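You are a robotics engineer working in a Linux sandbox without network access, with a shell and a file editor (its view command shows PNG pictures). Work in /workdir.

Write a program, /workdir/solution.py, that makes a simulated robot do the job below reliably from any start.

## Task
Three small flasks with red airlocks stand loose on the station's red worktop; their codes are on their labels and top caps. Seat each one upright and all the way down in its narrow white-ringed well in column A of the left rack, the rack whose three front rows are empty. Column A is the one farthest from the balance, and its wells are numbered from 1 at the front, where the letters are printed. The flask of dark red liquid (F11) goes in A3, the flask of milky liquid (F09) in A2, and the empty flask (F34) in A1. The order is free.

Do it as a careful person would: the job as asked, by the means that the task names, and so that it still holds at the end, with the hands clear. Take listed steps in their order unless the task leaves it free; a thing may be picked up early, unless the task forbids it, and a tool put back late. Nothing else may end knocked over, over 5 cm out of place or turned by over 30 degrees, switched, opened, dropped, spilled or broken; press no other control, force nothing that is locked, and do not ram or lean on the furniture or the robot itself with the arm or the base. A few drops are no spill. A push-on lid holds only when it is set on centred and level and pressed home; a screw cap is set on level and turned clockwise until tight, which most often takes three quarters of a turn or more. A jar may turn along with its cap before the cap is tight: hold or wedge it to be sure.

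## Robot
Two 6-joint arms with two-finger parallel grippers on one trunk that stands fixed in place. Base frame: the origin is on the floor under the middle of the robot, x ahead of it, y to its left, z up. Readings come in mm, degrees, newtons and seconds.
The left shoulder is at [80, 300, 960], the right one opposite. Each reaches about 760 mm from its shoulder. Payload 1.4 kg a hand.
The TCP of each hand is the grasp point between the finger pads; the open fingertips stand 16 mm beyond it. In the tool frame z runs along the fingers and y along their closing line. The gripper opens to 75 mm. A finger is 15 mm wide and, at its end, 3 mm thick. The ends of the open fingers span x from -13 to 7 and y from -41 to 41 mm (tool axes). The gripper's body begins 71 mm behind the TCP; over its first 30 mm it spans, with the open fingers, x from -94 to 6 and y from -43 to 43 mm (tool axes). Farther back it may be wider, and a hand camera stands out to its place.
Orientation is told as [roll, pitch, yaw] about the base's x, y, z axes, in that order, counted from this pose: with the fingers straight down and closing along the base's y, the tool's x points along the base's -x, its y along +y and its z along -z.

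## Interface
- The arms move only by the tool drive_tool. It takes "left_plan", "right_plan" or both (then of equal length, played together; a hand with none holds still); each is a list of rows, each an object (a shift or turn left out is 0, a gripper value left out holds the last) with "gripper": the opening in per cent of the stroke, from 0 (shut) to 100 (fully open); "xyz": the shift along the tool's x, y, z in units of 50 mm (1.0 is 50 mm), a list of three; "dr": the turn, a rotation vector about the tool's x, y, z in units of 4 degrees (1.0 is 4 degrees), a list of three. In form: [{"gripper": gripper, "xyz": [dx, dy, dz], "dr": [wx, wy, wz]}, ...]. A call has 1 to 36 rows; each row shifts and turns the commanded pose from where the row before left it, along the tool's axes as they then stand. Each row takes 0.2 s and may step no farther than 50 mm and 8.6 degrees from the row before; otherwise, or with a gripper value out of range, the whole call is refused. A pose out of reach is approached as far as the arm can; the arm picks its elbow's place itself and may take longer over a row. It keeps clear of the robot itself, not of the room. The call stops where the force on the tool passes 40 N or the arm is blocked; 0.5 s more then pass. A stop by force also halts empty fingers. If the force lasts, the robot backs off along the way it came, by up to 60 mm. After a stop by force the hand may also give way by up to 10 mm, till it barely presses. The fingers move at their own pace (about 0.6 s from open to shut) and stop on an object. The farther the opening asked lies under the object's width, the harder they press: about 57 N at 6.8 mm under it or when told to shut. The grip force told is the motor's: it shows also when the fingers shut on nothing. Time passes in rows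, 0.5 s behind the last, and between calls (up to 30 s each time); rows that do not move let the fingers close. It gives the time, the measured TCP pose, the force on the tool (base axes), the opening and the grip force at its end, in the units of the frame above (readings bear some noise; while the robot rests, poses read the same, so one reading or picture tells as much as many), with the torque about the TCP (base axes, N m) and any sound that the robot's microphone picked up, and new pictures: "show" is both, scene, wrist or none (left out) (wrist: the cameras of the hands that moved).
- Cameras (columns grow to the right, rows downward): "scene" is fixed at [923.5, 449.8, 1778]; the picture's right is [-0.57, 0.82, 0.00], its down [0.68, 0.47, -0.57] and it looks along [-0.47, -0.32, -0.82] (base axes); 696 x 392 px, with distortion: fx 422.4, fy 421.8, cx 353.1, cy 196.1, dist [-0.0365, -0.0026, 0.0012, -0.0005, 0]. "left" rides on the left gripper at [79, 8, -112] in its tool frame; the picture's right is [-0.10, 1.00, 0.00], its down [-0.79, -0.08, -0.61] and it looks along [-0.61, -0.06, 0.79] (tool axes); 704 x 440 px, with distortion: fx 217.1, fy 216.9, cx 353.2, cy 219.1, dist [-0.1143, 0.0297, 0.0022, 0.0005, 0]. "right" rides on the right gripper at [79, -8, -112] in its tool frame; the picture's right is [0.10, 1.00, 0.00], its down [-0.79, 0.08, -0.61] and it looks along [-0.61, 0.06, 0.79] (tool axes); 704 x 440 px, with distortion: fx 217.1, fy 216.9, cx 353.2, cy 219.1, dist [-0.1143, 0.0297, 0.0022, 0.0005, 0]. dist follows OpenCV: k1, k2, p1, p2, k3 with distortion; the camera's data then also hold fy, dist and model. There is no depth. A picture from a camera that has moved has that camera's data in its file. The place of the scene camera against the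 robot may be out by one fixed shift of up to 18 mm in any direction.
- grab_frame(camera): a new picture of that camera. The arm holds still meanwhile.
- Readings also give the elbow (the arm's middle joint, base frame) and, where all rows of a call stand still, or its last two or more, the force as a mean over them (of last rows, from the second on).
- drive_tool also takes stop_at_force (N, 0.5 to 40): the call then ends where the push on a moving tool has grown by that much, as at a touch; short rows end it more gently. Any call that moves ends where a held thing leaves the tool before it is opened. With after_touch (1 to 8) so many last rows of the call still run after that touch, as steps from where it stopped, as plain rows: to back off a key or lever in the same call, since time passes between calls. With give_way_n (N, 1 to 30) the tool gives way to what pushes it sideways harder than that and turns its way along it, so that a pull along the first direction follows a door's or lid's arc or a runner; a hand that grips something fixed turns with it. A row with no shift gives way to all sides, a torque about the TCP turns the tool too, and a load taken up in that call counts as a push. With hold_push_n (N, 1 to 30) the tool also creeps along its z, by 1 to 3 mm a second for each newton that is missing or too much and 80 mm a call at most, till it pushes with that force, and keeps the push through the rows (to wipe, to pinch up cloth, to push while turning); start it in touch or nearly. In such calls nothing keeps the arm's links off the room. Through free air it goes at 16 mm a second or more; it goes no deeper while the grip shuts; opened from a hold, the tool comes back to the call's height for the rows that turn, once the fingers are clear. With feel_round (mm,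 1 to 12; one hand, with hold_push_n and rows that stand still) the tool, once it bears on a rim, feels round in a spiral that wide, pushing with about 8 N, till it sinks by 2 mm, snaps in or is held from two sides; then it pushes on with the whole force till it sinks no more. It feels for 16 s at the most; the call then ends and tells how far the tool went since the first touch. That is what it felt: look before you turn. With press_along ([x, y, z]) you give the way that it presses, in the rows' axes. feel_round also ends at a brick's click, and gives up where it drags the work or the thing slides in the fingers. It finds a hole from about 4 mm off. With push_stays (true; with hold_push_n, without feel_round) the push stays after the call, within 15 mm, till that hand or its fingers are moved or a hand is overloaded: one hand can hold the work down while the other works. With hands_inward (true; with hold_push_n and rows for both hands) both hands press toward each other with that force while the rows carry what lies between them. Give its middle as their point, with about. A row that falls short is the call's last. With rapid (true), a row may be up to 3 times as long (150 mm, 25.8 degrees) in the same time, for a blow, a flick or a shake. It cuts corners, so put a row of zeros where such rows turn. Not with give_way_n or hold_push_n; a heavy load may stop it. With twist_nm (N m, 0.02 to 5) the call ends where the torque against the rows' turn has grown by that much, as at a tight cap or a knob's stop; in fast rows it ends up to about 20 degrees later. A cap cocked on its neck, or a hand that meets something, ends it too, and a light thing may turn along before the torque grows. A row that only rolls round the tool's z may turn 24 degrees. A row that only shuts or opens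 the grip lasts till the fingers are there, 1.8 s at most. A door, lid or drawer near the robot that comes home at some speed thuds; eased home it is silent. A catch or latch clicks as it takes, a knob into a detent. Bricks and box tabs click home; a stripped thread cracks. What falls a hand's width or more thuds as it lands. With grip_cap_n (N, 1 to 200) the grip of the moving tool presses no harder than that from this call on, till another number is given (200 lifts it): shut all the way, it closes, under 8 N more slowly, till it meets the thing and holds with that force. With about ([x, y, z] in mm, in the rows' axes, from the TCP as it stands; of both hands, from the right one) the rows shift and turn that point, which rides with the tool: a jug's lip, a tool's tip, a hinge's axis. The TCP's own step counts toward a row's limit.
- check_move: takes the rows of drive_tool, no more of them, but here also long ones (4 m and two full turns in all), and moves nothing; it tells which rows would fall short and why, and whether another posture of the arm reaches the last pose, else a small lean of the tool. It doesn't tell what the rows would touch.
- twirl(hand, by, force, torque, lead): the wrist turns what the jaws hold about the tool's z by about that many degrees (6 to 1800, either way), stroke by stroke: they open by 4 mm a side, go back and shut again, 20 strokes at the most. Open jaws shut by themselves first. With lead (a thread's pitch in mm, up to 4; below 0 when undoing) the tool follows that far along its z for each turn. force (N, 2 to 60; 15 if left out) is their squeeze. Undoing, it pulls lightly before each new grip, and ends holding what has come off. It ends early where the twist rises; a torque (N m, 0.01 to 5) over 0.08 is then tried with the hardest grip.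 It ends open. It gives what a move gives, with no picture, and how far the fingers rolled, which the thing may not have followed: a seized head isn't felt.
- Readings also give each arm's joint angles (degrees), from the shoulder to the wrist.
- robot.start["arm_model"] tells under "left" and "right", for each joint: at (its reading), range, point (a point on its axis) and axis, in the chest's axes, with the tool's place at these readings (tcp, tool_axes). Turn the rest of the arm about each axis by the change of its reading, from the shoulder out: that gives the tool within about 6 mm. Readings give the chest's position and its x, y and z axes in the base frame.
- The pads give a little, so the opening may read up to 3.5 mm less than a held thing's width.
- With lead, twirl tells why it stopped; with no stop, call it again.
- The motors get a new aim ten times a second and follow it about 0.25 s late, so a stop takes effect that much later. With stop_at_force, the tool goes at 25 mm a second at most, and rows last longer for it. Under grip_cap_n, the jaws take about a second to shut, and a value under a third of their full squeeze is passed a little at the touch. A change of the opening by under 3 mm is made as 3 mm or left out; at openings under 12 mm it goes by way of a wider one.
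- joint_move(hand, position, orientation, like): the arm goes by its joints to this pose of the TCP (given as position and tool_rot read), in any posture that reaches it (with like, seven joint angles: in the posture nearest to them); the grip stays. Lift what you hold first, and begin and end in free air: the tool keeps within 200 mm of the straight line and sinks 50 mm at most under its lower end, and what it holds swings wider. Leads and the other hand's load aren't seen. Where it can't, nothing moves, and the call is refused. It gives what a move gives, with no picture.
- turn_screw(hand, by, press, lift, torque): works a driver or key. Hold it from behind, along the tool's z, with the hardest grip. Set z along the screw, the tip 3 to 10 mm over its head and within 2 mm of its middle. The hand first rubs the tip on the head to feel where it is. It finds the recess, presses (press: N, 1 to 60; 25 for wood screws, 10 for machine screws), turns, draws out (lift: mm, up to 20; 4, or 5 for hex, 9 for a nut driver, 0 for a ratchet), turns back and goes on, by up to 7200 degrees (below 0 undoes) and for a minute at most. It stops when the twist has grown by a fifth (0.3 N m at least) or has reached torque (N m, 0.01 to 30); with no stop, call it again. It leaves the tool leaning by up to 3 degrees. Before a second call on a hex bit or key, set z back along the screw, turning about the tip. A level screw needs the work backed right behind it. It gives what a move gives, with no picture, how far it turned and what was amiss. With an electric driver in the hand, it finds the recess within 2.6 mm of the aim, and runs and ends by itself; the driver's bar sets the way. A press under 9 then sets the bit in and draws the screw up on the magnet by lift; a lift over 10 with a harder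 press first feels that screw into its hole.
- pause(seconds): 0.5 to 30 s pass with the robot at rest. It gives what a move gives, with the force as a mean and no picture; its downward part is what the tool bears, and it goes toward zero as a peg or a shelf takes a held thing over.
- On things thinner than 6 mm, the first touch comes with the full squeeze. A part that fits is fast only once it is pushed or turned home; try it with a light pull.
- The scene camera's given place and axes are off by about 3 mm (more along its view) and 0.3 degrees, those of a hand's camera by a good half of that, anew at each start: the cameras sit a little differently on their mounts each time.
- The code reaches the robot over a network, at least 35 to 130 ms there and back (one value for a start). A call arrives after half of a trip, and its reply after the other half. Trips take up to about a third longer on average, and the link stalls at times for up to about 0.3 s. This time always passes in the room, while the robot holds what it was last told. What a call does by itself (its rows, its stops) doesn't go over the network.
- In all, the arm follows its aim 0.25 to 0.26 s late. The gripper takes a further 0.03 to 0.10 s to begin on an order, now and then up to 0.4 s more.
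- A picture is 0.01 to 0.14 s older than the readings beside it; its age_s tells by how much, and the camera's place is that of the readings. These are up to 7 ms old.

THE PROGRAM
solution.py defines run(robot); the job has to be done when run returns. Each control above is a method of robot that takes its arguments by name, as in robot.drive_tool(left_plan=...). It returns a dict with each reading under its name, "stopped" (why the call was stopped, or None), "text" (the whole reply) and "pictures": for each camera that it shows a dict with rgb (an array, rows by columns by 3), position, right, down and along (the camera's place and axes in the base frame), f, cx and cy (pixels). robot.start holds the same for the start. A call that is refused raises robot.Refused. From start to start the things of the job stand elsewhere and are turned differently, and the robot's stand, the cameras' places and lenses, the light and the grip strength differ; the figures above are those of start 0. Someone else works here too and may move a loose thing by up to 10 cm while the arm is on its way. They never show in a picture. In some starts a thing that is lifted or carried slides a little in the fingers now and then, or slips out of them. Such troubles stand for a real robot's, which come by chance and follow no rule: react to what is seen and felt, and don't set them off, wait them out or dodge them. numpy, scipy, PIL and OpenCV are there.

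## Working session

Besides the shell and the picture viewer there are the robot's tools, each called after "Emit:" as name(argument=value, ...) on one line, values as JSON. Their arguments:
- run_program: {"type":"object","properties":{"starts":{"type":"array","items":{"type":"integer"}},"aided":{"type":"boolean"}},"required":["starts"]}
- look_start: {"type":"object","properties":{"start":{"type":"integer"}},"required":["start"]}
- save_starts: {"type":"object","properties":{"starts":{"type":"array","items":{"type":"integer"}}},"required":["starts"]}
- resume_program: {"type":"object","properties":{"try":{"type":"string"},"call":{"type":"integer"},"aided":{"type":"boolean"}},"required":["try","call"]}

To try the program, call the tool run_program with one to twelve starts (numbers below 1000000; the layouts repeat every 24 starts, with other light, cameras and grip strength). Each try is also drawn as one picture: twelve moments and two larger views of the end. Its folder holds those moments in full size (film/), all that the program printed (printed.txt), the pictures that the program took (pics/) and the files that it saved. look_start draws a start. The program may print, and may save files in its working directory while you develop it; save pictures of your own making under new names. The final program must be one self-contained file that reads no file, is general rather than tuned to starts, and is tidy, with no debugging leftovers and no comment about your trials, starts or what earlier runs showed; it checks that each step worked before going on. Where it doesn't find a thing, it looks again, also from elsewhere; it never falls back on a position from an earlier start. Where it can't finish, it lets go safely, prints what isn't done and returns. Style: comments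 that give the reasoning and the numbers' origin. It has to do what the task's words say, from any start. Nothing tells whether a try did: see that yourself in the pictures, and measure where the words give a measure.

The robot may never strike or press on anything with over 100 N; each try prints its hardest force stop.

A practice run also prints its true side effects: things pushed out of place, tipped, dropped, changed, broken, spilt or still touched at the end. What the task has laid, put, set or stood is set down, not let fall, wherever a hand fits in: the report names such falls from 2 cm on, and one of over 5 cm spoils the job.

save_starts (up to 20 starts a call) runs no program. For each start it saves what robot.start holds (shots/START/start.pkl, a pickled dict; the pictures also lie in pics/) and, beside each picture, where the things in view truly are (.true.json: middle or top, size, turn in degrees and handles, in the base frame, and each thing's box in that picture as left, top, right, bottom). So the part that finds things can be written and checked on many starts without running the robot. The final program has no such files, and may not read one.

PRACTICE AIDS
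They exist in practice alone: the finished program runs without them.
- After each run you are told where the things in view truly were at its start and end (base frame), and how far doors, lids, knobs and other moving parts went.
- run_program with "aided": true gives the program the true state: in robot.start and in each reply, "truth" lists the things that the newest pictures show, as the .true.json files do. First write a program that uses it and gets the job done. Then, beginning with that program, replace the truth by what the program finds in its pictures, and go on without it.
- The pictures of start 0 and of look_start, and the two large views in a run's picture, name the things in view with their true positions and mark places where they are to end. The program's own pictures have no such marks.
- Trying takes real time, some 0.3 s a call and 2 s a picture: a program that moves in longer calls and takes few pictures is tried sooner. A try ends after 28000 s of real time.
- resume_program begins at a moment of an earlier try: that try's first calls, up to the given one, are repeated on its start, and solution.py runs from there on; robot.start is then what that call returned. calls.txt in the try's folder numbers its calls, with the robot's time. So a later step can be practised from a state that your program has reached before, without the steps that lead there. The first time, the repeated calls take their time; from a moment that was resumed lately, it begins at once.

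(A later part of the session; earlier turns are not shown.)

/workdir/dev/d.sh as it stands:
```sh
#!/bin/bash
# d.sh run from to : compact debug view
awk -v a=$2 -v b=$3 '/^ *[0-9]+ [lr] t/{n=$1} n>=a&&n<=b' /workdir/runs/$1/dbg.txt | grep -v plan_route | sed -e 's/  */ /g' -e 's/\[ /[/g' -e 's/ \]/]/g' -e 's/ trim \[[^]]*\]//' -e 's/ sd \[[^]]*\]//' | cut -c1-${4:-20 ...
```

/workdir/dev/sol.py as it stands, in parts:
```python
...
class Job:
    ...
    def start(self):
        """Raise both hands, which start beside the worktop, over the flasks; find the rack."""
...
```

```bash
cd /workdir; cat runs/016_start6/printed.txt; dev/d.sh 016_start6 95 200 190 | tail -42
```

```text
the fingers are not on the collar
 measure_flask [-145.5 63.3 860.3] change [-4.3 -3.7 0.3 0. 0. 0.] share 0.27
121 l t186 step/take n5 at [-150.7 72.7 1068.3] h-54 p38.9 miss [11.9 1.3 3.1] lag 14 e [0.2 1.8 -1.1 -1.8 0. 0.1] w75.0
122 l t187 step/take n1 at [-151.6 72.3 1068.4] h-54 p38.9 miss [11.7 0.3 3.2] lag 13 e [0. 1.7 -1.1 -1.8 0.1 0.1] w75.0
123 l t188 step/take/measure n1 at [-151.4 72.5 1068.4] h-54 p38.9 miss [11.6 0.6 3.2] lag 13 e [0.1 1.7 -1.1 -1.8 0.1 0.2] w75.0
 TRUE [-144. 64.2 859.5] [89.2 -1.7 892.5] [177.6 -2.1 892.5]
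 rack n204 innov [-0.4 0.4 -1.7 -0.2 0.3 -0.1]
 measure_flask [-145.6 63.4 860.] change [-0.1 0. -0.3 0. 0. 0.] share 0.36
124 l t190 step/take n6 at [-137.8 52.3 1020.4] h-54 p38.1 miss [13.6 -0.3 7.9] lag 20 e [-0.2 1.6 -1.7 -1.9 -0.2 0.] w75.0
125 l t191 step/take n1 at [-137.7 52.6 1020.3] h-54 p38.1 miss [13.4 0. 7.9] lag 18 e [-0.1 1.6 -1.7 -1.9 -0.1 0.1] w75.0
126 l t192 step/take/measure n1 at [-137.7 52.6 1020.3] h-54 p38.1 miss [13.4 0. 7.9] lag 18 e [-0.1 1.6 -1.7 -1.9 -0.1 0.1] w75.0
 TRUE [-145.6 64.3 860.5] [89.2 -1.7 892.5] [177.6 -2.1 892.5]
 rack None
 measure_flask [-145.3 61.8 860.3] change [1.4 -0.7 0.3 0. 0. 0.] share 0.35
127 l t193 step/take n4 at [-149.1 67.9 1047.2] h-54 p38.5 miss [6.4 0.5 2.9] lag 13 e [0. 0.3 0. -1.9 -0. 0.2] w75.0
128 l t195 step/take n4 at [-139.5 54.1 1017.5] h-54 p38.3 miss [9.7 0.1 4.8] lag 18 e [-0. 1. -0.7 -1.9 0. 0.2] w75.0
129 l t195 step/take n1 at [-139.7 54.2 1017.6] h-54 p38.4 miss [9.5 0.1 4.9] lag 16 e [-0. 1. -0.8 -1.8 -0. 0.2] w75.0
130 l t196 step/take/measure n1 at [-139.7 54.3 1017.6] h-54 p38.3 miss [9.5 0.1 4.9] lag 16 e [-0. 0.9 -0.7 -1.9 -0. 0.2] w75.0
 TRUE [-144.4 65.4 860.5] [89.2 -1.7 892.5] [177.6 -2.1 892.5]
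 rack None
 measure_flask [-145.4 62.5 860.6] change [-0.6 0.3 0.3 0. 0. 0.] share 0.32
131 l t198 step/take n4 at [-150.9 69.7 1048.2] h-54 p38.6 miss [4.5 -0.2 3.7] lag 13 e [-0.3 -0. 0. -1.5 -0.5 -0.2] w75.0
132 l t199 step/take n4 at [-140.6 56.1 1016.8] h-54 p38.7 miss [8.1 0.1 3.8] lag 18 e [0. 0.9 -0.7 -1.5 0.1 -0.1] w75.0
133 l t200 step/take n1 at [-140.3 56. 1016.9] h-54 p38.5 miss [8.3 0.3 3.9] lag 16 e [0. 0.8 -0.5 -1.8 0. -0.2] w75.0
134 l t201 step/take/measure n1 at [-140.4 55.9 1016.9] h-54 p38.5 miss [8.3 0.2 3.9] lag 16 e [0. 0.8 -0.5 -1.8 0. -0.2] w75.0
 TRUE [-144.4 64.6 860.5] [89.2 -1.7 892.5] [177.6 -2.1 892.5]
 rack None
 measure_flask [-144.9 64. 860.6] change [-0.9 1.3 0. 0. 0. 0.] share 0.31
135 l t202 step/take n4 at [-151. 70.5 1048.1] h-54 p38.5 miss [4.7 -1.1 3.5] lag 14 e [-0.3 -0.1 0.2 -1.6 -0.3 -0.1] w75.0
136 l t203 step/take n4 at [-141.8 57.8 1015.7] h-54 p38.7 miss [6.9 -1.1 2.7] lag 17 e [-0.4 0.6 -0.2 -1.7 -0.4 -0.2] w75.0
137 l t204 step/take n1 at [-141.6 58.1 1015.9] h-54 p38.6 miss [6.8 -0.8 2.9] lag 15 e [-0.2 0.5 -0.2 -1.8 -0.2 -0.1] w75.0
138 l t205 step/take/measure n1 at [-141.5 57.9 1016.1] h-54 p38.5 miss [7. -0.8 3.1] lag 15 e [-0.2 0.5 -0.1 -1.9 -0.2 -0.1] w75.0
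 TRUE [-144. 64.2 859.5] [89.2 -1.7 892.5] [177.6 -2.1 892.5]
 rack None
 measure_flask [-145.3 64.6 860.3] change [-0.7 -0. -0.3 0. 0. 0.] share 0.32
139 l t207 step/take n4 at [-150.8 74. 1047.5] h-54 p38.1 miss [2.7 1.1 3.2] lag 13 e [0.2 -0.8 0.9 -2. 0. -0.1] w75.0
140 l t208 step/take n2 at [-150.6 74.2 1047.4] h-54 p38.2 miss [2.6 1.3 3.2] lag 13 e [0.2 -0.7 0.8 -1.9 -0. -0.1] w29.4
141 l t209 step/take/check_hold n1 at [-144.2 65.4 860.3] h-54 p38.2 miss [8.5 1.5 3.5] lag 13 e [0.2 -0.7 0.8 -1.9 -0. -0.1] w29.4
 TRUE-model: foot [0.6 -1.3 0.2] collar [0.9 -0.4 0.2] tilt [0.1 0.4] foot at [-144.8 64.2 860.5] IH [19.8 -0.4 30.6]
 rack n163 innov [0.6 0. -1.3 0. 0.1 0.1]
142 l t210 n1 at [-144.2 65.6 860.3] h-54 p38.2 miss [8.5 1.5 3.5] lag 13 e [0.2 -0.7 0.8 -1.9 -0. -0.1] w29.4
 TRUE-model: foot [0.8 -1.3 0.2] collar [1. -0.4 0.2] tilt [0.1 0.4] foot at [-144.8 64.2 860.5] IH [19.7 -0.4 30.7]
 rack n163 innov [0.5 0.5 -1.1 0.1 0.1 0.2]
```

```bash
cd /workdir; for r in 016_start5 016_start8; do cat runs/$r/printed.txt; grep -c . runs/$r/dbg.txt; grep -o "^ *[0-9]* [lr] t[0-9]* [a-z/_]*" runs/$r/dbg.txt | awk '{print $4}' | uniq -c | awk '{printf "%s:%s ",$2,$1}' | sed 's/step\///g'; echo; grep -o "IH .*" runs/$r/dbg.txt | tr '\n' ' '; echo; done
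```

```text
296
start:7 start/travel:2 start:1 start/travel:3 start:1 survey/travel:2 survey:1 survey/travel:3 survey:1 survey/travel:3 survey:1 take/travel:2 take:3 take/measure:1 take:2 take/measure:1 take:1 take/check_hold:1 take:1 take/check_hold:1 insert/travel:3 insert/check_hold:1 insert/enter:1 insert:2 insert/check_hold:1 release:3 step:2 survey/travel:2 survey:1 survey/travel:3 survey:1 survey/travel:4 survey:1 survey/travel:2 survey:1 survey/travel:4 survey:1 survey/travel:2 survey:1 take/travel:2 take:3 take/measure:1 take:2 take/measure:1 take:1 take/check_hold:1 take:1 take/check_hold:1 insert/travel:2 insert/check_hold:1 insert/enter:1 insert:2 insert/check_hold:1 release:3 step:3 survey/travel:2 survey:1 survey/travel:2 survey:1 survey/travel:4 survey:1 survey/travel:2 survey:1 survey/travel:3 survey:1 survey/travel:2 survey:1 take/travel:2 take:3 take/measure:1 take:2 take/measure:1 take:1 take/check_hold:1 take:1 take/check_hold:1 insert/travel:2 insert/check_hold:1 insert/enter:1 insert:2 insert/check_hold:1 release:3 step:2 travel:2 
IH [ 5.4 -1.   0.5] IH [ 7.3 -1.9  1.2] IH [ 1.3 -3.4  1.3] IH [-0.2 -2.1  0.5] IH [ 0.9 -1.   0.4] IH [ 0.9 -1.8  1.6] IH [ 0.7 -2.3  0.9] IH [ 0.7 -2.3  0.6] IH [-1.  -2.3  1. ] IH [-0.7 -2.   0.5] IH [-0.9 -2.6  1.3] IH [-1.3 -2.4  0.8] 
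313
start:8 start/travel:3 start:1 start/travel:2 start:1 survey/travel:2 survey:1 survey/travel:2 survey:1 survey/travel:3 survey:1 survey/travel:2 survey:1 survey/travel:2 survey:1 survey/travel:3 survey:1 take/travel:2 take:3 take/measure:1 take:4 take/measure:1 take:4 take/measure:1 take:1 take/check_hold:1 take:1 take/check_hold:1 insert/travel:2 insert/check_hold:1 insert/enter:1 insert:2 insert/check_hold:1 release:3 step:3 survey/travel:2 survey:1 survey/travel:2 survey:1 survey/travel:3 survey:1 survey/travel:2 survey:1 survey/travel:3 survey:1 survey/travel:2 survey:1 take/travel:2 take:3 take/measure:1 take:2 take/measure:1 take:3 take/measure:1 take:1 take/check_hold:1 take:1 take/check_hold:1 insert/travel:2 insert/check_hold:1 insert/enter:2 insert:2 insert/check_hold:1 release:3 step:2 survey/travel:3 survey:1 survey/travel:2 survey:1 survey/travel:3 survey:1 take/travel:2 take:3 take/measure:1 take:2 take/measure:1 take:1 take/check_hold:1 take:1 take/check_hold:1 insert/travel:3 insert/check_hold:1 insert/enter:1 insert:2 insert/check_hold:1 release:3 step:3 travel:3 
IH [-3.  -2.6 -2.9] IH [-1.1 -1.9 -2.9] IH [-0.4 -1.5 -0. ] IH [-2.3 -0.  -1.9] IH [-4.3 -0.7  5.4] IH [-4.9 -1.3  5.4] IH [-4.7 -1.4  6.9] IH [-4.6  0.4  4.8] IH [-2.1 -1.  -1.1] IH [-1.8 -1.5 -0.1] IH [-1.4  0.3 -0.5] IH [-1.6 -0.4 -1.4] 
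```

```bash
cd /workdir; grep "^ *[0-9]* [lr] t" runs/016_start6/dbg.txt | sed -e 's/  */ /g' -e 's/\[ /[/g' -e 's/ \]/]/g' | sed -n '96,125p' | cut -c1-220; python - <<'E'
import pickle
L=pickle.load(open('/workdir/runs/016_start6/log.pkl','rb'))
for i in (116,117,118,119,120,123): print(i+1,L[i]['r']['text'][:700],'\n')
E
```

```text
 96 l t147 step/insert/travel n1 at [80.2 3.3 978.7] h-38 p29.8 miss [-5.9 -2.8 4.3] lag 24 e [0.1 -1. 0.4 0.7 0.6 -0.6] trim [-0.7 -0.9 1.1 1.5 0.5 0.7] w42.3
 97 l t148 step/insert/check_hold n1 at [80.4 3.5 978.7] h-38 p29.8 miss [-5.9 -2.5 4.3] lag 24 e [0.2 -1. 0.4 0.8 0.6 -0.6] trim [-0.8 -0.5 0.9 1.3 0.3 0.9] w42.3
 98 l t150 step/insert/enter n8 at [84.4 0.9 926.5] h-38 p30.1 miss [-1. -2.1 -0.9] lag 30 e [-0. 0.3 -0.5 0.6 0.3 -0.2] trim [-0.8 -0.5 0.9 1.3 0.3 0.9] w42.3
 99 l t152 step/insert n7 at [87.3 -0.7 892.4] h-38 p29.4 miss [1.2 -1.7 3.5] lag 26 e [-0.1 -0.1 -0.5 0.3 0. -0.4] trim [-0.8 -0.5 0.9 1.3 0.3 0.9] w42.3
100 l t154 step/insert n4 at [88.4 -1.4 891.9] h-38 p29.1 miss [2.5 -1.4 3.1] lag 18 e [-0.1 -0.1 -0.1 -0.3 0. -0.2] trim [-0.8 -0.5 0.9 1.3 0.3 0.9] w42.3
101 l t154 step/insert/check_hold n1 at [88.4 -1.4 892.] h-38 p29.1 miss [2.5 -1.4 3.2] lag 18 e [-0.1 -0.1 -0.1 -0.3 0. -0.2] trim [-0.8 -0.5 0.9 1.3 0.3 0.9] w42.3
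102 l t156 step/release n2 at [86.9 -0.6 889.3] h-38 p29.5 miss [0.6 -1.9 0.1] lag 15 e [-0.1 -0.1 0.3 -0.3 -0. -0.4] trim [-0.8 -0.5 0.9 1.3 0.3 0.9] w58.2
103 l t159 step/release n11 at [53.9 26.9 1143.1] h-38 p29.9 miss [-1.3 -0.6 -1.2] lag 10 e [-0. -0.2 0.4 0. 0.1 -0.4] trim [-0.8 -0.5 0.9 1.3 0.3 0.9] w58.2
104 l t160 step/release n2 at [53.4 27.8 1145.4] h-38 p29.6 miss [-2.2 -0.1 1.2] lag 9 e [0.1 -0.5 0.4 0. 0.3 -0.1] trim [-0.8 -0.5 0.9 1.3 0.3 0.9] w75.0
105 l t160 step n1 at [54.6 27. 1145.5] h-38 p29.4 miss [-0.8 0. 1.2] lag 12 e [0.2 -0.4 0.4 -0.3 0.4 -0.4] trim [-0.8 -0.5 0.9 1.3 0.3 0.9] w75.0
106 l t161 step n1 at [54.4 26.8 1145.7] h-38 p29.4 miss [-0.9 -0.3 1.5] lag 12 e [0.1 -0.4 0.4 -0.3 0.3 -0.4] trim [-0.8 -0.5 0.9 1.3 0.3 0.9] w75.0
107 l t162 step n1 at [54.4 26.8 1145.7] h-38 p29.4 miss [-0.9 -0.3 1.5] lag 12 e [0.1 -0.4 0.4 -0.3 0.3 -0.4] trim [-0.8 -0.3 0.8 1.4 0.2 1.1] w75.0
108 l t166 step/survey/travel n13 at [-179.2 154.7 1194.3] h-45 p47.7 miss [-3. -3.1 -6.6] lag 4 e [-0.6 -1.7 3.2 -1.4 -0. -0.6] trim [-0.8 -0.3 0.8 1.4 0.2 1.1] w75.0
109 l t167 step/survey/travel n1 at [-178.9 154.8 1194.5] h-45 p47.7 miss [-2.8 -2.8 -6.3] lag 4 e [-0.5 -1.6 3. -1.3 0. -0.5] trim [-0.8 -0.3 0.8 1.4 0.2 1.1] w75.0
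110 l t168 step/survey n1 at [-178.9 154.8 1194.6] h-45 p47.6 miss [-2.8 -2.8 -6.3] lag 4 e [-0.5 -1.7 3.2 -1.5 0. -0.5] trim [-0.6 0.3 -0.4 1.9 0.2 1.3] w75.0
111 l t171 step/survey/travel n11 at [-314.8 170.4 1174.] h-75 p46.7 miss [4.5 -1.2 -6.] lag 11 e [-2.1 -1.1 2.9 -2.5 -2.1 -0.9] trim [-0.6 0.3 -0.4 1.9 0.2 1.3] w75.0
112 l t172 step/survey/travel n1 at [-315.2 171.2 1175.1] h-75 p46.3 miss [3.6 -1.4 -5.] lag 10 e [-2.5 -1.4 2.9 -2.6 -2.5 -1.1] trim [-0.6 0.3 -0.4 1.9 0.2 1.3] w75.0
113 l t173 step/survey/travel n1 at [-315.2 171.2 1175.1] h-75 p46.3 miss [3.6 -1.4 -5.] lag 10 e [-2.6 -1.4 2.9 -2.6 -2.6 -1.2] trim [-0.6 0.3 -0.4 1.9 0.2 1.3] w75.0
114 l t173 step/survey n1 at [-315.2 171.2 1175.1] h-75 p46.3 miss [3.6 -1.4 -5.] lag 10 e [-2.6 -1.4 2.9 -2.6 -2.6 -1.2] trim [0.4 0.9 -1.6 2. 1.2 1.8] w75.0
115 l t178 step/survey/travel n16 at [-53.6 6.4 1209.3] h-93 p26.3 miss [-2.8 4.2 12.8] lag 16 e [1.3 -1.9 2.1 -3.7 2.2 -0.8] trim [0.4 0.9 -1.6 2. 1.2 1.8] w75.0
116 l t178 step/survey/travel n1 at [-53.6 6.7 1208.8] h-93 p26.4 miss [-3.1 4.2 12.3] lag 13 e [1.3 -2. 2.4 -3.8 2.2 -1.] trim [0.4 0.9 -1.6 2. 1.2 1.8] w75.0
117 l t179 step/survey n1 at [-53.6 6.7 1208.8] h-93 p26.4 miss [-3.1 4.2 12.3] lag 13 e [1.3 -2. 2.4 -3.8 2.2 -1.] trim [-0.1 1.7 -2. 2. 0.3 2.] w75.0
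118 l t183 step/take/travel n12 at [-168.3 94.6 1122.] h-54 p38.8 miss [8.3 1.6 4.6] lag 9 e [0.1 1. -0.9 -1.4 -0.3 0.2] trim [-0.1 1.7 -2. 2. 0.3 2.] w75.0
119 l t184 step/take/travel n1 at [-168.2 94.5 1121.9] h-54 p38.8 miss [8.4 1.6 4.5] lag 9 e [0.1 1. -0.9 -1.4 -0.2 0.3] trim [-0.1 1.7 -2. 2. 0.3 2.] w75.0
120 l t185 step/take n1 at [-168.2 94.5 1121.9] h-54 p38.8 miss [8.4 1.6 4.5] lag 9 e [0.1 1. -0.8 -1.4 -0.3 0.2] trim [-0.1 1.3 -1.7 2. 0.4 1.9] w75.0
121 l t186 step/take n5 at [-150.7 72.7 1068.3] h-54 p38.9 miss [11.9 1.3 3.1] lag 14 e [0.2 1.8 -1.1 -1.8 0. 0.1] trim [-0.1 1.3 -1.7 2. 0.4 1.9] w75.0
122 l t187 step/take n1 at [-151.6 72.3 1068.4] h-54 p38.9 miss [11.7 0.3 3.2] lag 13 e [0. 1.7 -1.1 -1.8 0.1 0.1] trim [-0.1 1.3 -1.7 2. 0.4 1.9] w75.0
123 l t188 step/take/measure n1 at [-151.4 72.5 1068.4] h-54 p38.9 miss [11.6 0.6 3.2] lag 13 e [0.1 1.7 -1.1 -1.8 0.1 0.2] trim [-0.1 0.6 -1.2 2. 0.4 1.8] w75.0
124 l t190 step/take n6 at [-137.8 52.3 1020.4] h-54 p38.1 miss [13.6 -0.3 7.9] lag 20 e [-0.2 1.6 -1.7 -1.9 -0.2 0.] trim [-0.1 0.6 -1.2 2. 0.4 1.8] w75.0
125 l t191 step/take n1 at [-137.7 52.6 1020.3] h-54 p38.1 miss [13.4 0. 7.9] lag 18 e [-0.1 1.6 -1.7 -1.9 -0.1 0.1] trim [-0.1 0.6 -1.2 2. 0.4 1.8] w75.0
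117 time_s: 179.3
left_position: [494.8, 269.3, 1202.6]
left_tool_rot: [-10.4, -63.4, -40.0]
left_ft_force: [-1.2, -0.5, 0.8]
left_mean force: [-0.11, -0.1, 0.85]
left_wrist_torque: [-0.01, -0.02, -0.03]
left_width: 75.0
left_gripper_force: 0.1
left_joint angles: [-11.7, 23.8, 0.0, 38.1, 75.6, 36.6, -36.1]
left_elbow: [184.2, 326.1, 1202.0]
right_position: [315.8, -299.8, 1204.6]
right_tool_rot: [0.2, -42.5, -0.1]
right_ft_force: [0.2, 0.5, 0.1]
right_mean force: [0.05, -0.09, -0.19]
right_wrist_torque: [0.01, -0.01, 0.03]
right_width: 75.0
right_gripper_force: 0.0
right_joint angles: [-0.1, -12.3, 0.0, 65.9, 83.8, 89.8, 0.0]
right_elbow: [23.8, -300.0, 1217.9]
left joints allow a turn about the 

118 time_s: 183.1
left_position: [353.0, 251.1, 1107.6]
left_tool_rot: [-4.2, -46.7, -7.1]
left_ft_force: [0.3, 0.9, -1.5]
left_wrist_torque: [-0.02, 0.01, -0.07]
left_width: 75.0
left_gripper_force: 0.0
left_joint angles: [7.1, -22.1, 0.0, 102.7, 52.7, 85.7, -0.1]
left_elbow: [-19.0, 310.2, 1205.1]
right_position: [315.8, -299.8, 1204.6]
right_tool_rot: [0.2, -42.5, -0.1]
right_ft_force: [0.4, 0.1, 0.9]
right_wrist_torque: [0.0, -0.01, 0.05]
right_width: 75.0
right_gripper_force: 0.1
right_joint angles: [-0.1, -12.3, 0.0, 65.9, 83.8, 89.8, 0.0]
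right_elbow: [23.8, -300.0, 1217.9]
left joints allow a turn about the tool's z of: [120.0, -120.0]
chest position: [0.0, -0.1, 960.0]
chest axes: [[1.0 

119 time_s: 183.8
left_position: [353.1, 251.1, 1107.5]
left_tool_rot: [-4.2, -46.7, -7.2]
left_ft_force: [-0.5, 0.5, -0.4]
left_wrist_torque: [-0.01, 0.0, 0.0]
left_width: 75.0
left_gripper_force: 0.1
left_joint angles: [7.0, -22.1, 0.0, 102.6, 52.8, 85.7, -0.1]
left_elbow: [-19.0, 310.2, 1205.1]
right_position: [315.8, -299.8, 1204.6]
right_tool_rot: [0.2, -42.5, -0.1]
right_ft_force: [-0.2, 0.7, -1.1]
right_wrist_torque: [-0.01, 0.02, 0.03]
right_width: 75.0
right_gripper_force: 0.1
right_joint angles: [-0.1, -12.3, 0.0, 65.9, 83.8, 89.8, 0.0]
right_elbow: [23.8, -300.0, 1217.9]
left joints allow a turn about the tool's z of: [120.0, -120.0]
chest position: [0.0, -0.1, 960.0]
chest axes: [[1. 

120 time_s: 184.6
left_position: [353.1, 251.1, 1107.5]
left_tool_rot: [-4.2, -46.7, -7.1]
left_ft_force: [-0.5, 0.5, -1.2]
left_mean force: [-0.52, 0.45, -0.5]
left_wrist_torque: [0.01, 0.03, 0.02]
left_width: 75.0
left_gripper_force: 0.2
left_joint angles: [7.0, -22.1, 0.0, 102.6, 52.7, 85.7, -0.1]
left_elbow: [-19.0, 310.2, 1205.1]
right_position: [315.8, -299.8, 1204.6]
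right_tool_rot: [0.2, -42.5, -0.1]
right_ft_force: [0.2, 0.5, 1.4]
right_mean force: [0.02, -0.37, 0.22]
right_wrist_torque: [0.0, -0.01, 0.03]
right_width: 75.0
right_gripper_force: 0.1
right_joint angles: [-0.1, -12.3, 0.0, 65.9, 83.8, 89.8, 0.0]
right_elbow: [23.8, -300.0, 1217.9]
left joints allow a turn about the tool's  

121 time_s: 186.5
left_position: [380.3, 248.5, 1054.3]
left_tool_rot: [-4.6, -46.7, -6.9]
left_ft_force: [0.1, -1.3, 2.6]
left_wrist_torque: [0.02, 0.07, 0.05]
left_width: 75.0
left_gripper_force: 0.1
left_joint angles: [6.7, -19.7, 0.0, 113.8, 39.2, 85.3, -0.1]
left_elbow: [-8.0, 307.9, 1209.0]
right_position: [315.8, -299.8, 1204.6]
right_tool_rot: [0.2, -42.5, -0.1]
right_ft_force: [-0.2, 0.2, 0.8]
right_wrist_torque: [-0.03, 0.0, -0.01]
right_width: 75.0
right_gripper_force: 0.0
right_joint angles: [-0.1, -12.3, 0.0, 65.9, 83.8, 89.8, 0.0]
right_elbow: [23.8, -300.0, 1217.9]
left joints allow a turn about the tool's z of: [120.0, -120.0]
chest position: [0.0, -0.1, 960.0]
chest axes: [[1.0, 

124 time_s: 190.3
left_position: [403.5, 243.8, 1006.1]
left_tool_rot: [-4.5, -47.6, -7.1]
left_ft_force: [-0.6, 0.9, 3.5]
left_wrist_torque: [0.03, 0.07, -0.01]
left_width: 75.0
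left_gripper_force: 0.0
left_joint angles: [7.1, -15.7, 0.0, 122.6, 25.5, 85.5, 0.0]
left_elbow: [8.9, 306.0, 1214.0]
right_position: [315.6, -300.0, 1204.7]
right_tool_rot: [0.2, -42.5, -0.1]
right_ft_force: [0.3, 0.5, 0.1]
right_wrist_torque: [-0.01, -0.03, 0.05]
right_width: 75.0
right_gripper_force: 0.0
right_joint angles: [-0.1, -12.3, 0.0, 65.9, 83.8, 89.8, 0.0]
right_elbow: [23.8, -300.0, 1217.9]
left joints allow a turn about the tool's z of: [120.0, -120.0]
chest position: [0.0, -0.1, 960.0]
chest axes: [[1.0,  
```

```bash
cd /workdir; grep "^ *[0-9]* [lr] t" runs/016_start6/dbg.txt | sed -e 's/  */ /g' -e 's/\[ /[/g' -e 's/ \]/]/g' -e 's/step\///' -e 's/ at \[[^]]*\]//' | grep -v " n1 " | sed -n '1,42p' | cut -c1-190; grep -c STOP runs/016_start6/dbg.txt; python - <<'E'
import pickle,re
L=pickle.load(open('/workdir/runs/016_start6/log.pkl','rb'))
for i,e in enumerate(L):
    t=e['r']['text']
    x=[l for l in t.split('\n') if not re.match(r'(time_s|left_|right_|chest|left joints|right joints)',l)]
    if any(x): print(i+1,[a[:160] for a in x if a and 'picture' not in a.lower()][:3]) if [a for a in x if a and 'picture' not in a.lower()] else 0
E
```

```text
 1 r t2 start n5 h0 p89.5 miss [1.2 -1.1 0.5] lag 2 e [-0.1 -0.1 -0. -0.3 0.1 -0.2] trim [0. 0. 0. 0. 0. 0.] w75.0
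 2 r t4 start n12 h0 p48.1 miss [-3.7 -1.2 1.3] lag 3 e [-0.5 -0.3 -0.3 0.7 -0.5 -0.2] trim [0. 0. 0. 0. 0. 0.] w75.0
 3 l t6 start n5 h-0 p90.9 miss [-1.7 -0.8 0.5] lag 4 e [-0.1 -0.3 0.2 0.2 -0. -0.2] trim [0. 0. 0. 0. 0. 0.] w75.0
 4 l t9 start n13 h19 p47.4 miss [-1.8 -0.1 2.4] lag 4 e [-0.2 -0.5 -0. -0.1 -0.3 -0.2] trim [0. 0. 0. 0. 0. 0.] w75.0
 5 l t11 start n6 h-0 p48.4 miss [2.2 -1.1 -0.2] lag 1 e [0.1 0.8 -0.8 0.4 0.6 0.4] trim [0. 0. 0. 0. 0. 0.] w75.0
 9 l t17 start/travel n9 h-33 p40.0 miss [-0.4 -1.2 -2.6] lag 6 e [-0.2 -0.4 1.1 -0.6 -0.3 -0.1] trim [-0. -0. -0. 0. -0. -0.1] w75.0
 13 l t21 start/travel n5 h-34 p29.9 miss [-1.4 0.6 0.5] lag 6 e [0.1 -0.3 0.3 -0. 0.2 -0.1] trim [0.1 0.1 -0.2 -0. 0.1 -0.] w75.0
 16 l t26 survey/travel n13 h-45 p47.9 miss [1. -1.1 -0.5] lag 2 e [-0.3 0.1 0.1 -0.2 -0.2 -0.4] trim [0.1 0.2 -0.3 -0.1 0.1 0.1] w75.0
 20 l t33 survey/travel n15 h-75 p46.4 miss [5.4 0.7 -1.7] lag 5 e [-0.3 -0.8 1.9 -2.5 -0.8 -1.1] trim [0.1 0. -0. -0.2 0.1 0.2] w75.0
 24 l t39 survey/travel n15 h-93 p27.7 miss [-5.6 5.8 7.9] lag 10 e [1.3 -2. 2.7 -3.3 0.8 -1.] trim [0.6 0.5 -0.8 0.9 0.7 0.9] w75.0
 27 l t46 take/travel n14 h-85 p19.9 miss [7.1 11.3 4.3] lag 18 e [1. 1.7 -3. 1.2 -0.4 1.4] trim [0.1 1.2 -1.9 2. 0.4 1.3] w75.0
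 30 l t49 take n5 h-85 p19.8 miss [7.6 7.4 4.1] lag 22 e [0.6 1.6 -2.9 1.1 -0.1 0.7] trim [-0.3 0.5 -0.7 1.5 0.5 0.8] w75.0
 33 l t52 take n6 h-85 p19.9 miss [4.5 3.4 4.1] lag 24 e [0.2 0.7 -1.9 1. -0.2 0.4] trim [-0.6 -0.1 0.5 1. 0.5 0.5] w75.0
 36 l t55 take n4 h-85 p20.4 miss [4. 2.7 -2.9] lag 16 e [0.2 1.1 -1.2 0.5 -0.2 0.3] trim [-0.7 -0.4 1.2 0.6 0.6 0.3] w75.0
 37 l t56 take n4 h-85 p20.2 miss [3.7 2.6 0.8] lag 23 e [0.2 0.8 -1.6 1. 0. 0.4] trim [-0.7 -0.4 1.2 0.6 0.6 0.3] w75.0
 40 l t60 take n4 h-85 p20.6 miss [1.6 1.7 -4.2] lag 16 e [0.2 0.7 -0.5 0.4 0.1 0.3] trim [-0.8 -0.6 1.8 0.3 0.6 0.1] w75.0
 41 l t61 take n4 h-85 p19.9 miss [1.4 0.7 -0.1] lag 23 e [0. 0.3 -0.3 -0. -0.2 0.2] trim [-0.8 -0.6 1.8 0.3 0.6 0.1] w75.0
 44 l t64 take n2 h-85 p19.9 miss [1.4 1.6 0.] lag 17 e [0.2 0.3 -0.4 -0. 0.1 0.2] trim [-0.8 -0.8 2. 0.3 0.6 0.] w42.6
 46 l t67 take n7 h-85 p20.9 miss [-0.3 0.6 -7.1] lag 44 e [0.1 1. -0.5 0.4 0.2 0.] trim [-0.8 -0.8 2. 0.3 0.6 0.] w42.6
 48 l t75 insert/travel n28 h-33 p20.7 miss [-4.6 -6.4 -3.5] lag 36 e [-0.2 -0.4 0.8 0.4 0.6 -0.7] trim [-0.8 -0.8 2. 0.3 0.6 0.] w42.6
 51 l t78 insert/enter n8 h-33 p17.0 miss [9.8 -3.4 18.2] lag 19 e [-0. -0.9 -0.3 -1.8 0.2 -0.8] trim [-0.8 -0.5 1.6 0.2 0.5 0.3] w42.6
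 52 l t81 insert/enter n9 h-33 p16.7 miss [12.2 -4.2 18.4] lag 20 e [-0.1 -0.6 -0.4 -2.2 0.2 -0.8] trim [-0.8 -0.5 1.6 0.2 0.5 0.3] w42.6
 53 l t84 insert/enter n12 h-33 p16.2 miss [14.7 -4.8 18.1] lag 20 e [-0.1 -0.7 0.2 -3.3 0.2 -0.9] trim [-0.8 -0.5 1.6 0.2 0.5 0.3] w42.6
 54 l t86 insert n6 h-33 p20.0 miss [-1.7 -2.1 -0.7] lag 31 e [0.1 -0.6 1.1 -0.4 0.3 -0.7] trim [-0.8 -0.5 1.6 0.2 0.5 0.3] w42.6
 57 l t90 insert/enter n8 h-33 p20.4 miss [1.6 -0.9 -6.5] lag 43 e [-0.1 0.9 -0.3 -0.2 -0.2 -0.3] trim [-0.8 -0.2 1.1 0.3 0.4 0.6] w42.6
 58 l t92 insert n7 h-33 p19.8 miss [0.5 -2.2 2.7] lag 25 e [-0.1 -0.1 -0.3 0.2 0. -0.2] trim [-0.8 -0.2 1.1 0.3 0.4 0.6] w42.6
 59 l t93 insert n4 h-33 p19.5 miss [2. -1.7 2.1] lag 17 e [-0.1 0. -0.3 -0.2 0.1 -0.2] trim [-0.8 -0.2 1.1 0.3 0.4 0.6] w42.6
 61 l t95 release n2 h-33 p20.0 miss [-1. -1.9 -2.1] lag 13 e [-0.1 -0.1 0.5 -0.3 -0.1 -0.3] trim [-0.8 -0.2 1.1 0.3 0.4 0.6] w57.5
 62 l t98 release n11 h-33 p19.8 miss [-0.7 -0.9 -2.4] lag 9 e [-0.1 -0.4 1.2 -0.9 -0.1 -0.4] trim [-0.8 -0.2 1.1 0.3 0.4 0.6] w57.5
 63 l t99 release n2 h-33 p20.0 miss [-1.5 -1.1 -0.6] lag 8 e [-0.1 -0.3 0.5 -0.1 -0. -0.4] trim [-0.8 -0.2 1.1 0.3 0.4 0.6] w74.5
 67 l t106 survey/travel n16 h-45 p48.3 miss [1.3 -5.4 -4.8] lag 4 e [-1.1 -0.4 1.7 -1.1 -0. -0.6] trim [-0.7 -0.1 0.9 0.5 0.4 0.8] w74.5
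 70 l t111 survey/travel n14 h-75 p47.3 miss [4.9 -1. -6.] lag 9 e [-1.2 -0.8 2.7 -2.3 -1.2 -0.7] trim [-0.4 0.2 0.1 1. 0.4 1.] w74.5
 74 l t118 survey/travel n15 h-93 p28.1 miss [-3.9 3.2 4.3] lag 9 e [1.1 -0.8 1.3 -1.5 1.5 -0.6] trim [0.3 0.6 -1. 2. 1. 1.4] w74.5
 78 l t124 take/travel n11 h-56 p29.7 miss [10.3 3.6 2.3] lag 13 e [0.7 2. -2.1 -0.2 -0. 1.2] trim [-0.2 1.1 -1.8 2. 0.4 1.6] w74.5
 81 l t127 take n5 h-56 p29.4 miss [8.2 1.5 7.1] lag 18 e [0.3 1.3 -2.4 0.4 -0.2 0.7] trim [-0.5 0.3 -1. 2. 0.4 1.1] w74.5
 84 l t131 take n6 h-56 p29.7 miss [6.8 -0.1 3.6] lag 20 e [0.1 1.1 -1.8 0.3 -0.1 0.3] trim [-0.6 -0.2 0. 1.8 0.5 0.8] w74.5
 87 l t134 take n4 h-56 p29.7 miss [3.8 2.1 1.9] lag 15 e [0.4 0.6 -0.8 -0.1 0.1 0.4] trim [-0.6 -0.7 0.7 1.7 0.6 0.7] w74.5
 88 l t135 take n4 h-56 p29.8 miss [3.8 0.7 2.] lag 20 e [0.2 0.6 -1. 0.2 0.2 0.1] trim [-0.6 -0.7 0.7 1.7 0.6 0.7] w74.5
 91 l t138 take n2 h-56 p29.6 miss [4.3 0.2 2.9] lag 16 e [0.2 0.6 -1. 0. 0.3 0.2] trim [-0.7 -0.9 1.1 1.5 0.5 0.7] w42.3
 93 l t141 take n7 h-56 p30.0 miss [2. 0.7 0.1] lag 29 e [0.1 0.3 -0.3 -0.1 0.1 0.2] trim [-0.7 -0.9 1.1 1.5 0.5 0.7] w42.3
 95 l t146 insert/travel n17 h-38 p29.9 miss [-6.3 -2.3 3.6] lag 19 e [0.1 -1. 0.5 0.8 0.4 -0.6] trim [-0.7 -0.9 1.1 1.5 0.5 0.7] w42.3
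 98 l t150 insert/enter n8 h-38 p30.1 miss [-1. -2.1 -0.9] lag 30 e [-0. 0.3 -0.5 0.6 0.3 -0.2] trim [-0.8 -0.5 0.9 1.3 0.3 0.9] w42.3
0
20 ['left hand out of reach, approached as far as the arm can: row 15 (row 15: joint 4 at its end (1 is at the shoulder); short by 5.0 mm and 2.0 degrees)']
```

```bash
cd /workdir; python - <<'E'
import cv2,numpy as np,pickle
ims=[cv2.resize(cv2.imread(f'shots/{s}/pics/000_scene.png')[60:260,130:480],None,fx=2,fy=2,interpolation=cv2.INTER_CUBIC) for s in (4,13,23,30)]
cv2.imwrite('/tmp/a.png',np.vstack([np.hstack(ims[:2]),np.hstack(ims[2:])]))
st=pickle.load(open('shots/0/start.pkl','rb')); print(st.keys()); print(st['arm_model']['left']['range'])
L=pickle.load(open('runs/016_start6/log.pkl','rb')); print(L[19]['r'].keys())
E
```

```text
dict_keys(['stopped', 'text', 'time_s', 'left_position', 'left_tool_rot', 'left_ft_force', 'left_wrist_torque', 'left_width', 'left_gripper_force', 'left_joint angles', 'left_elbow', 'right_position', 'right_tool_rot', 'right_ft_force', 'right_wrist_torque', 'right_width', 'right_gripper_force', 'right_joint angles', 'right_elbow', 'chest position', 'chest axes', 'pictures', 'arm_model'])
[[-148.0, 173.0], [-88.0, 118.0], [0.0, 0.0], [2.0, 175.0], [-88.0, 88.0], [2.0, 178.0], [-118.0, 118.0]]
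dict_keys(['stopped', 'text', 'time_s', 'left_position', 'left_tool_rot', 'left_ft_force', 'left_wrist_torque', 'left_width', 'left_gripper_force', 'left_joint angles', 'left_elbow', 'left hand out of reach, approached as far as the arm can', 'right_position', 'right_tool_rot', 'right_ft_force', 'right_wrist_torque', 'right_width', 'right_gripper_force', 'right_joint angles', 'right_elbow', "left joints allow a turn about the tool's z of", 'chest position', 'chest axes', 'truth', 'pictures'])
```

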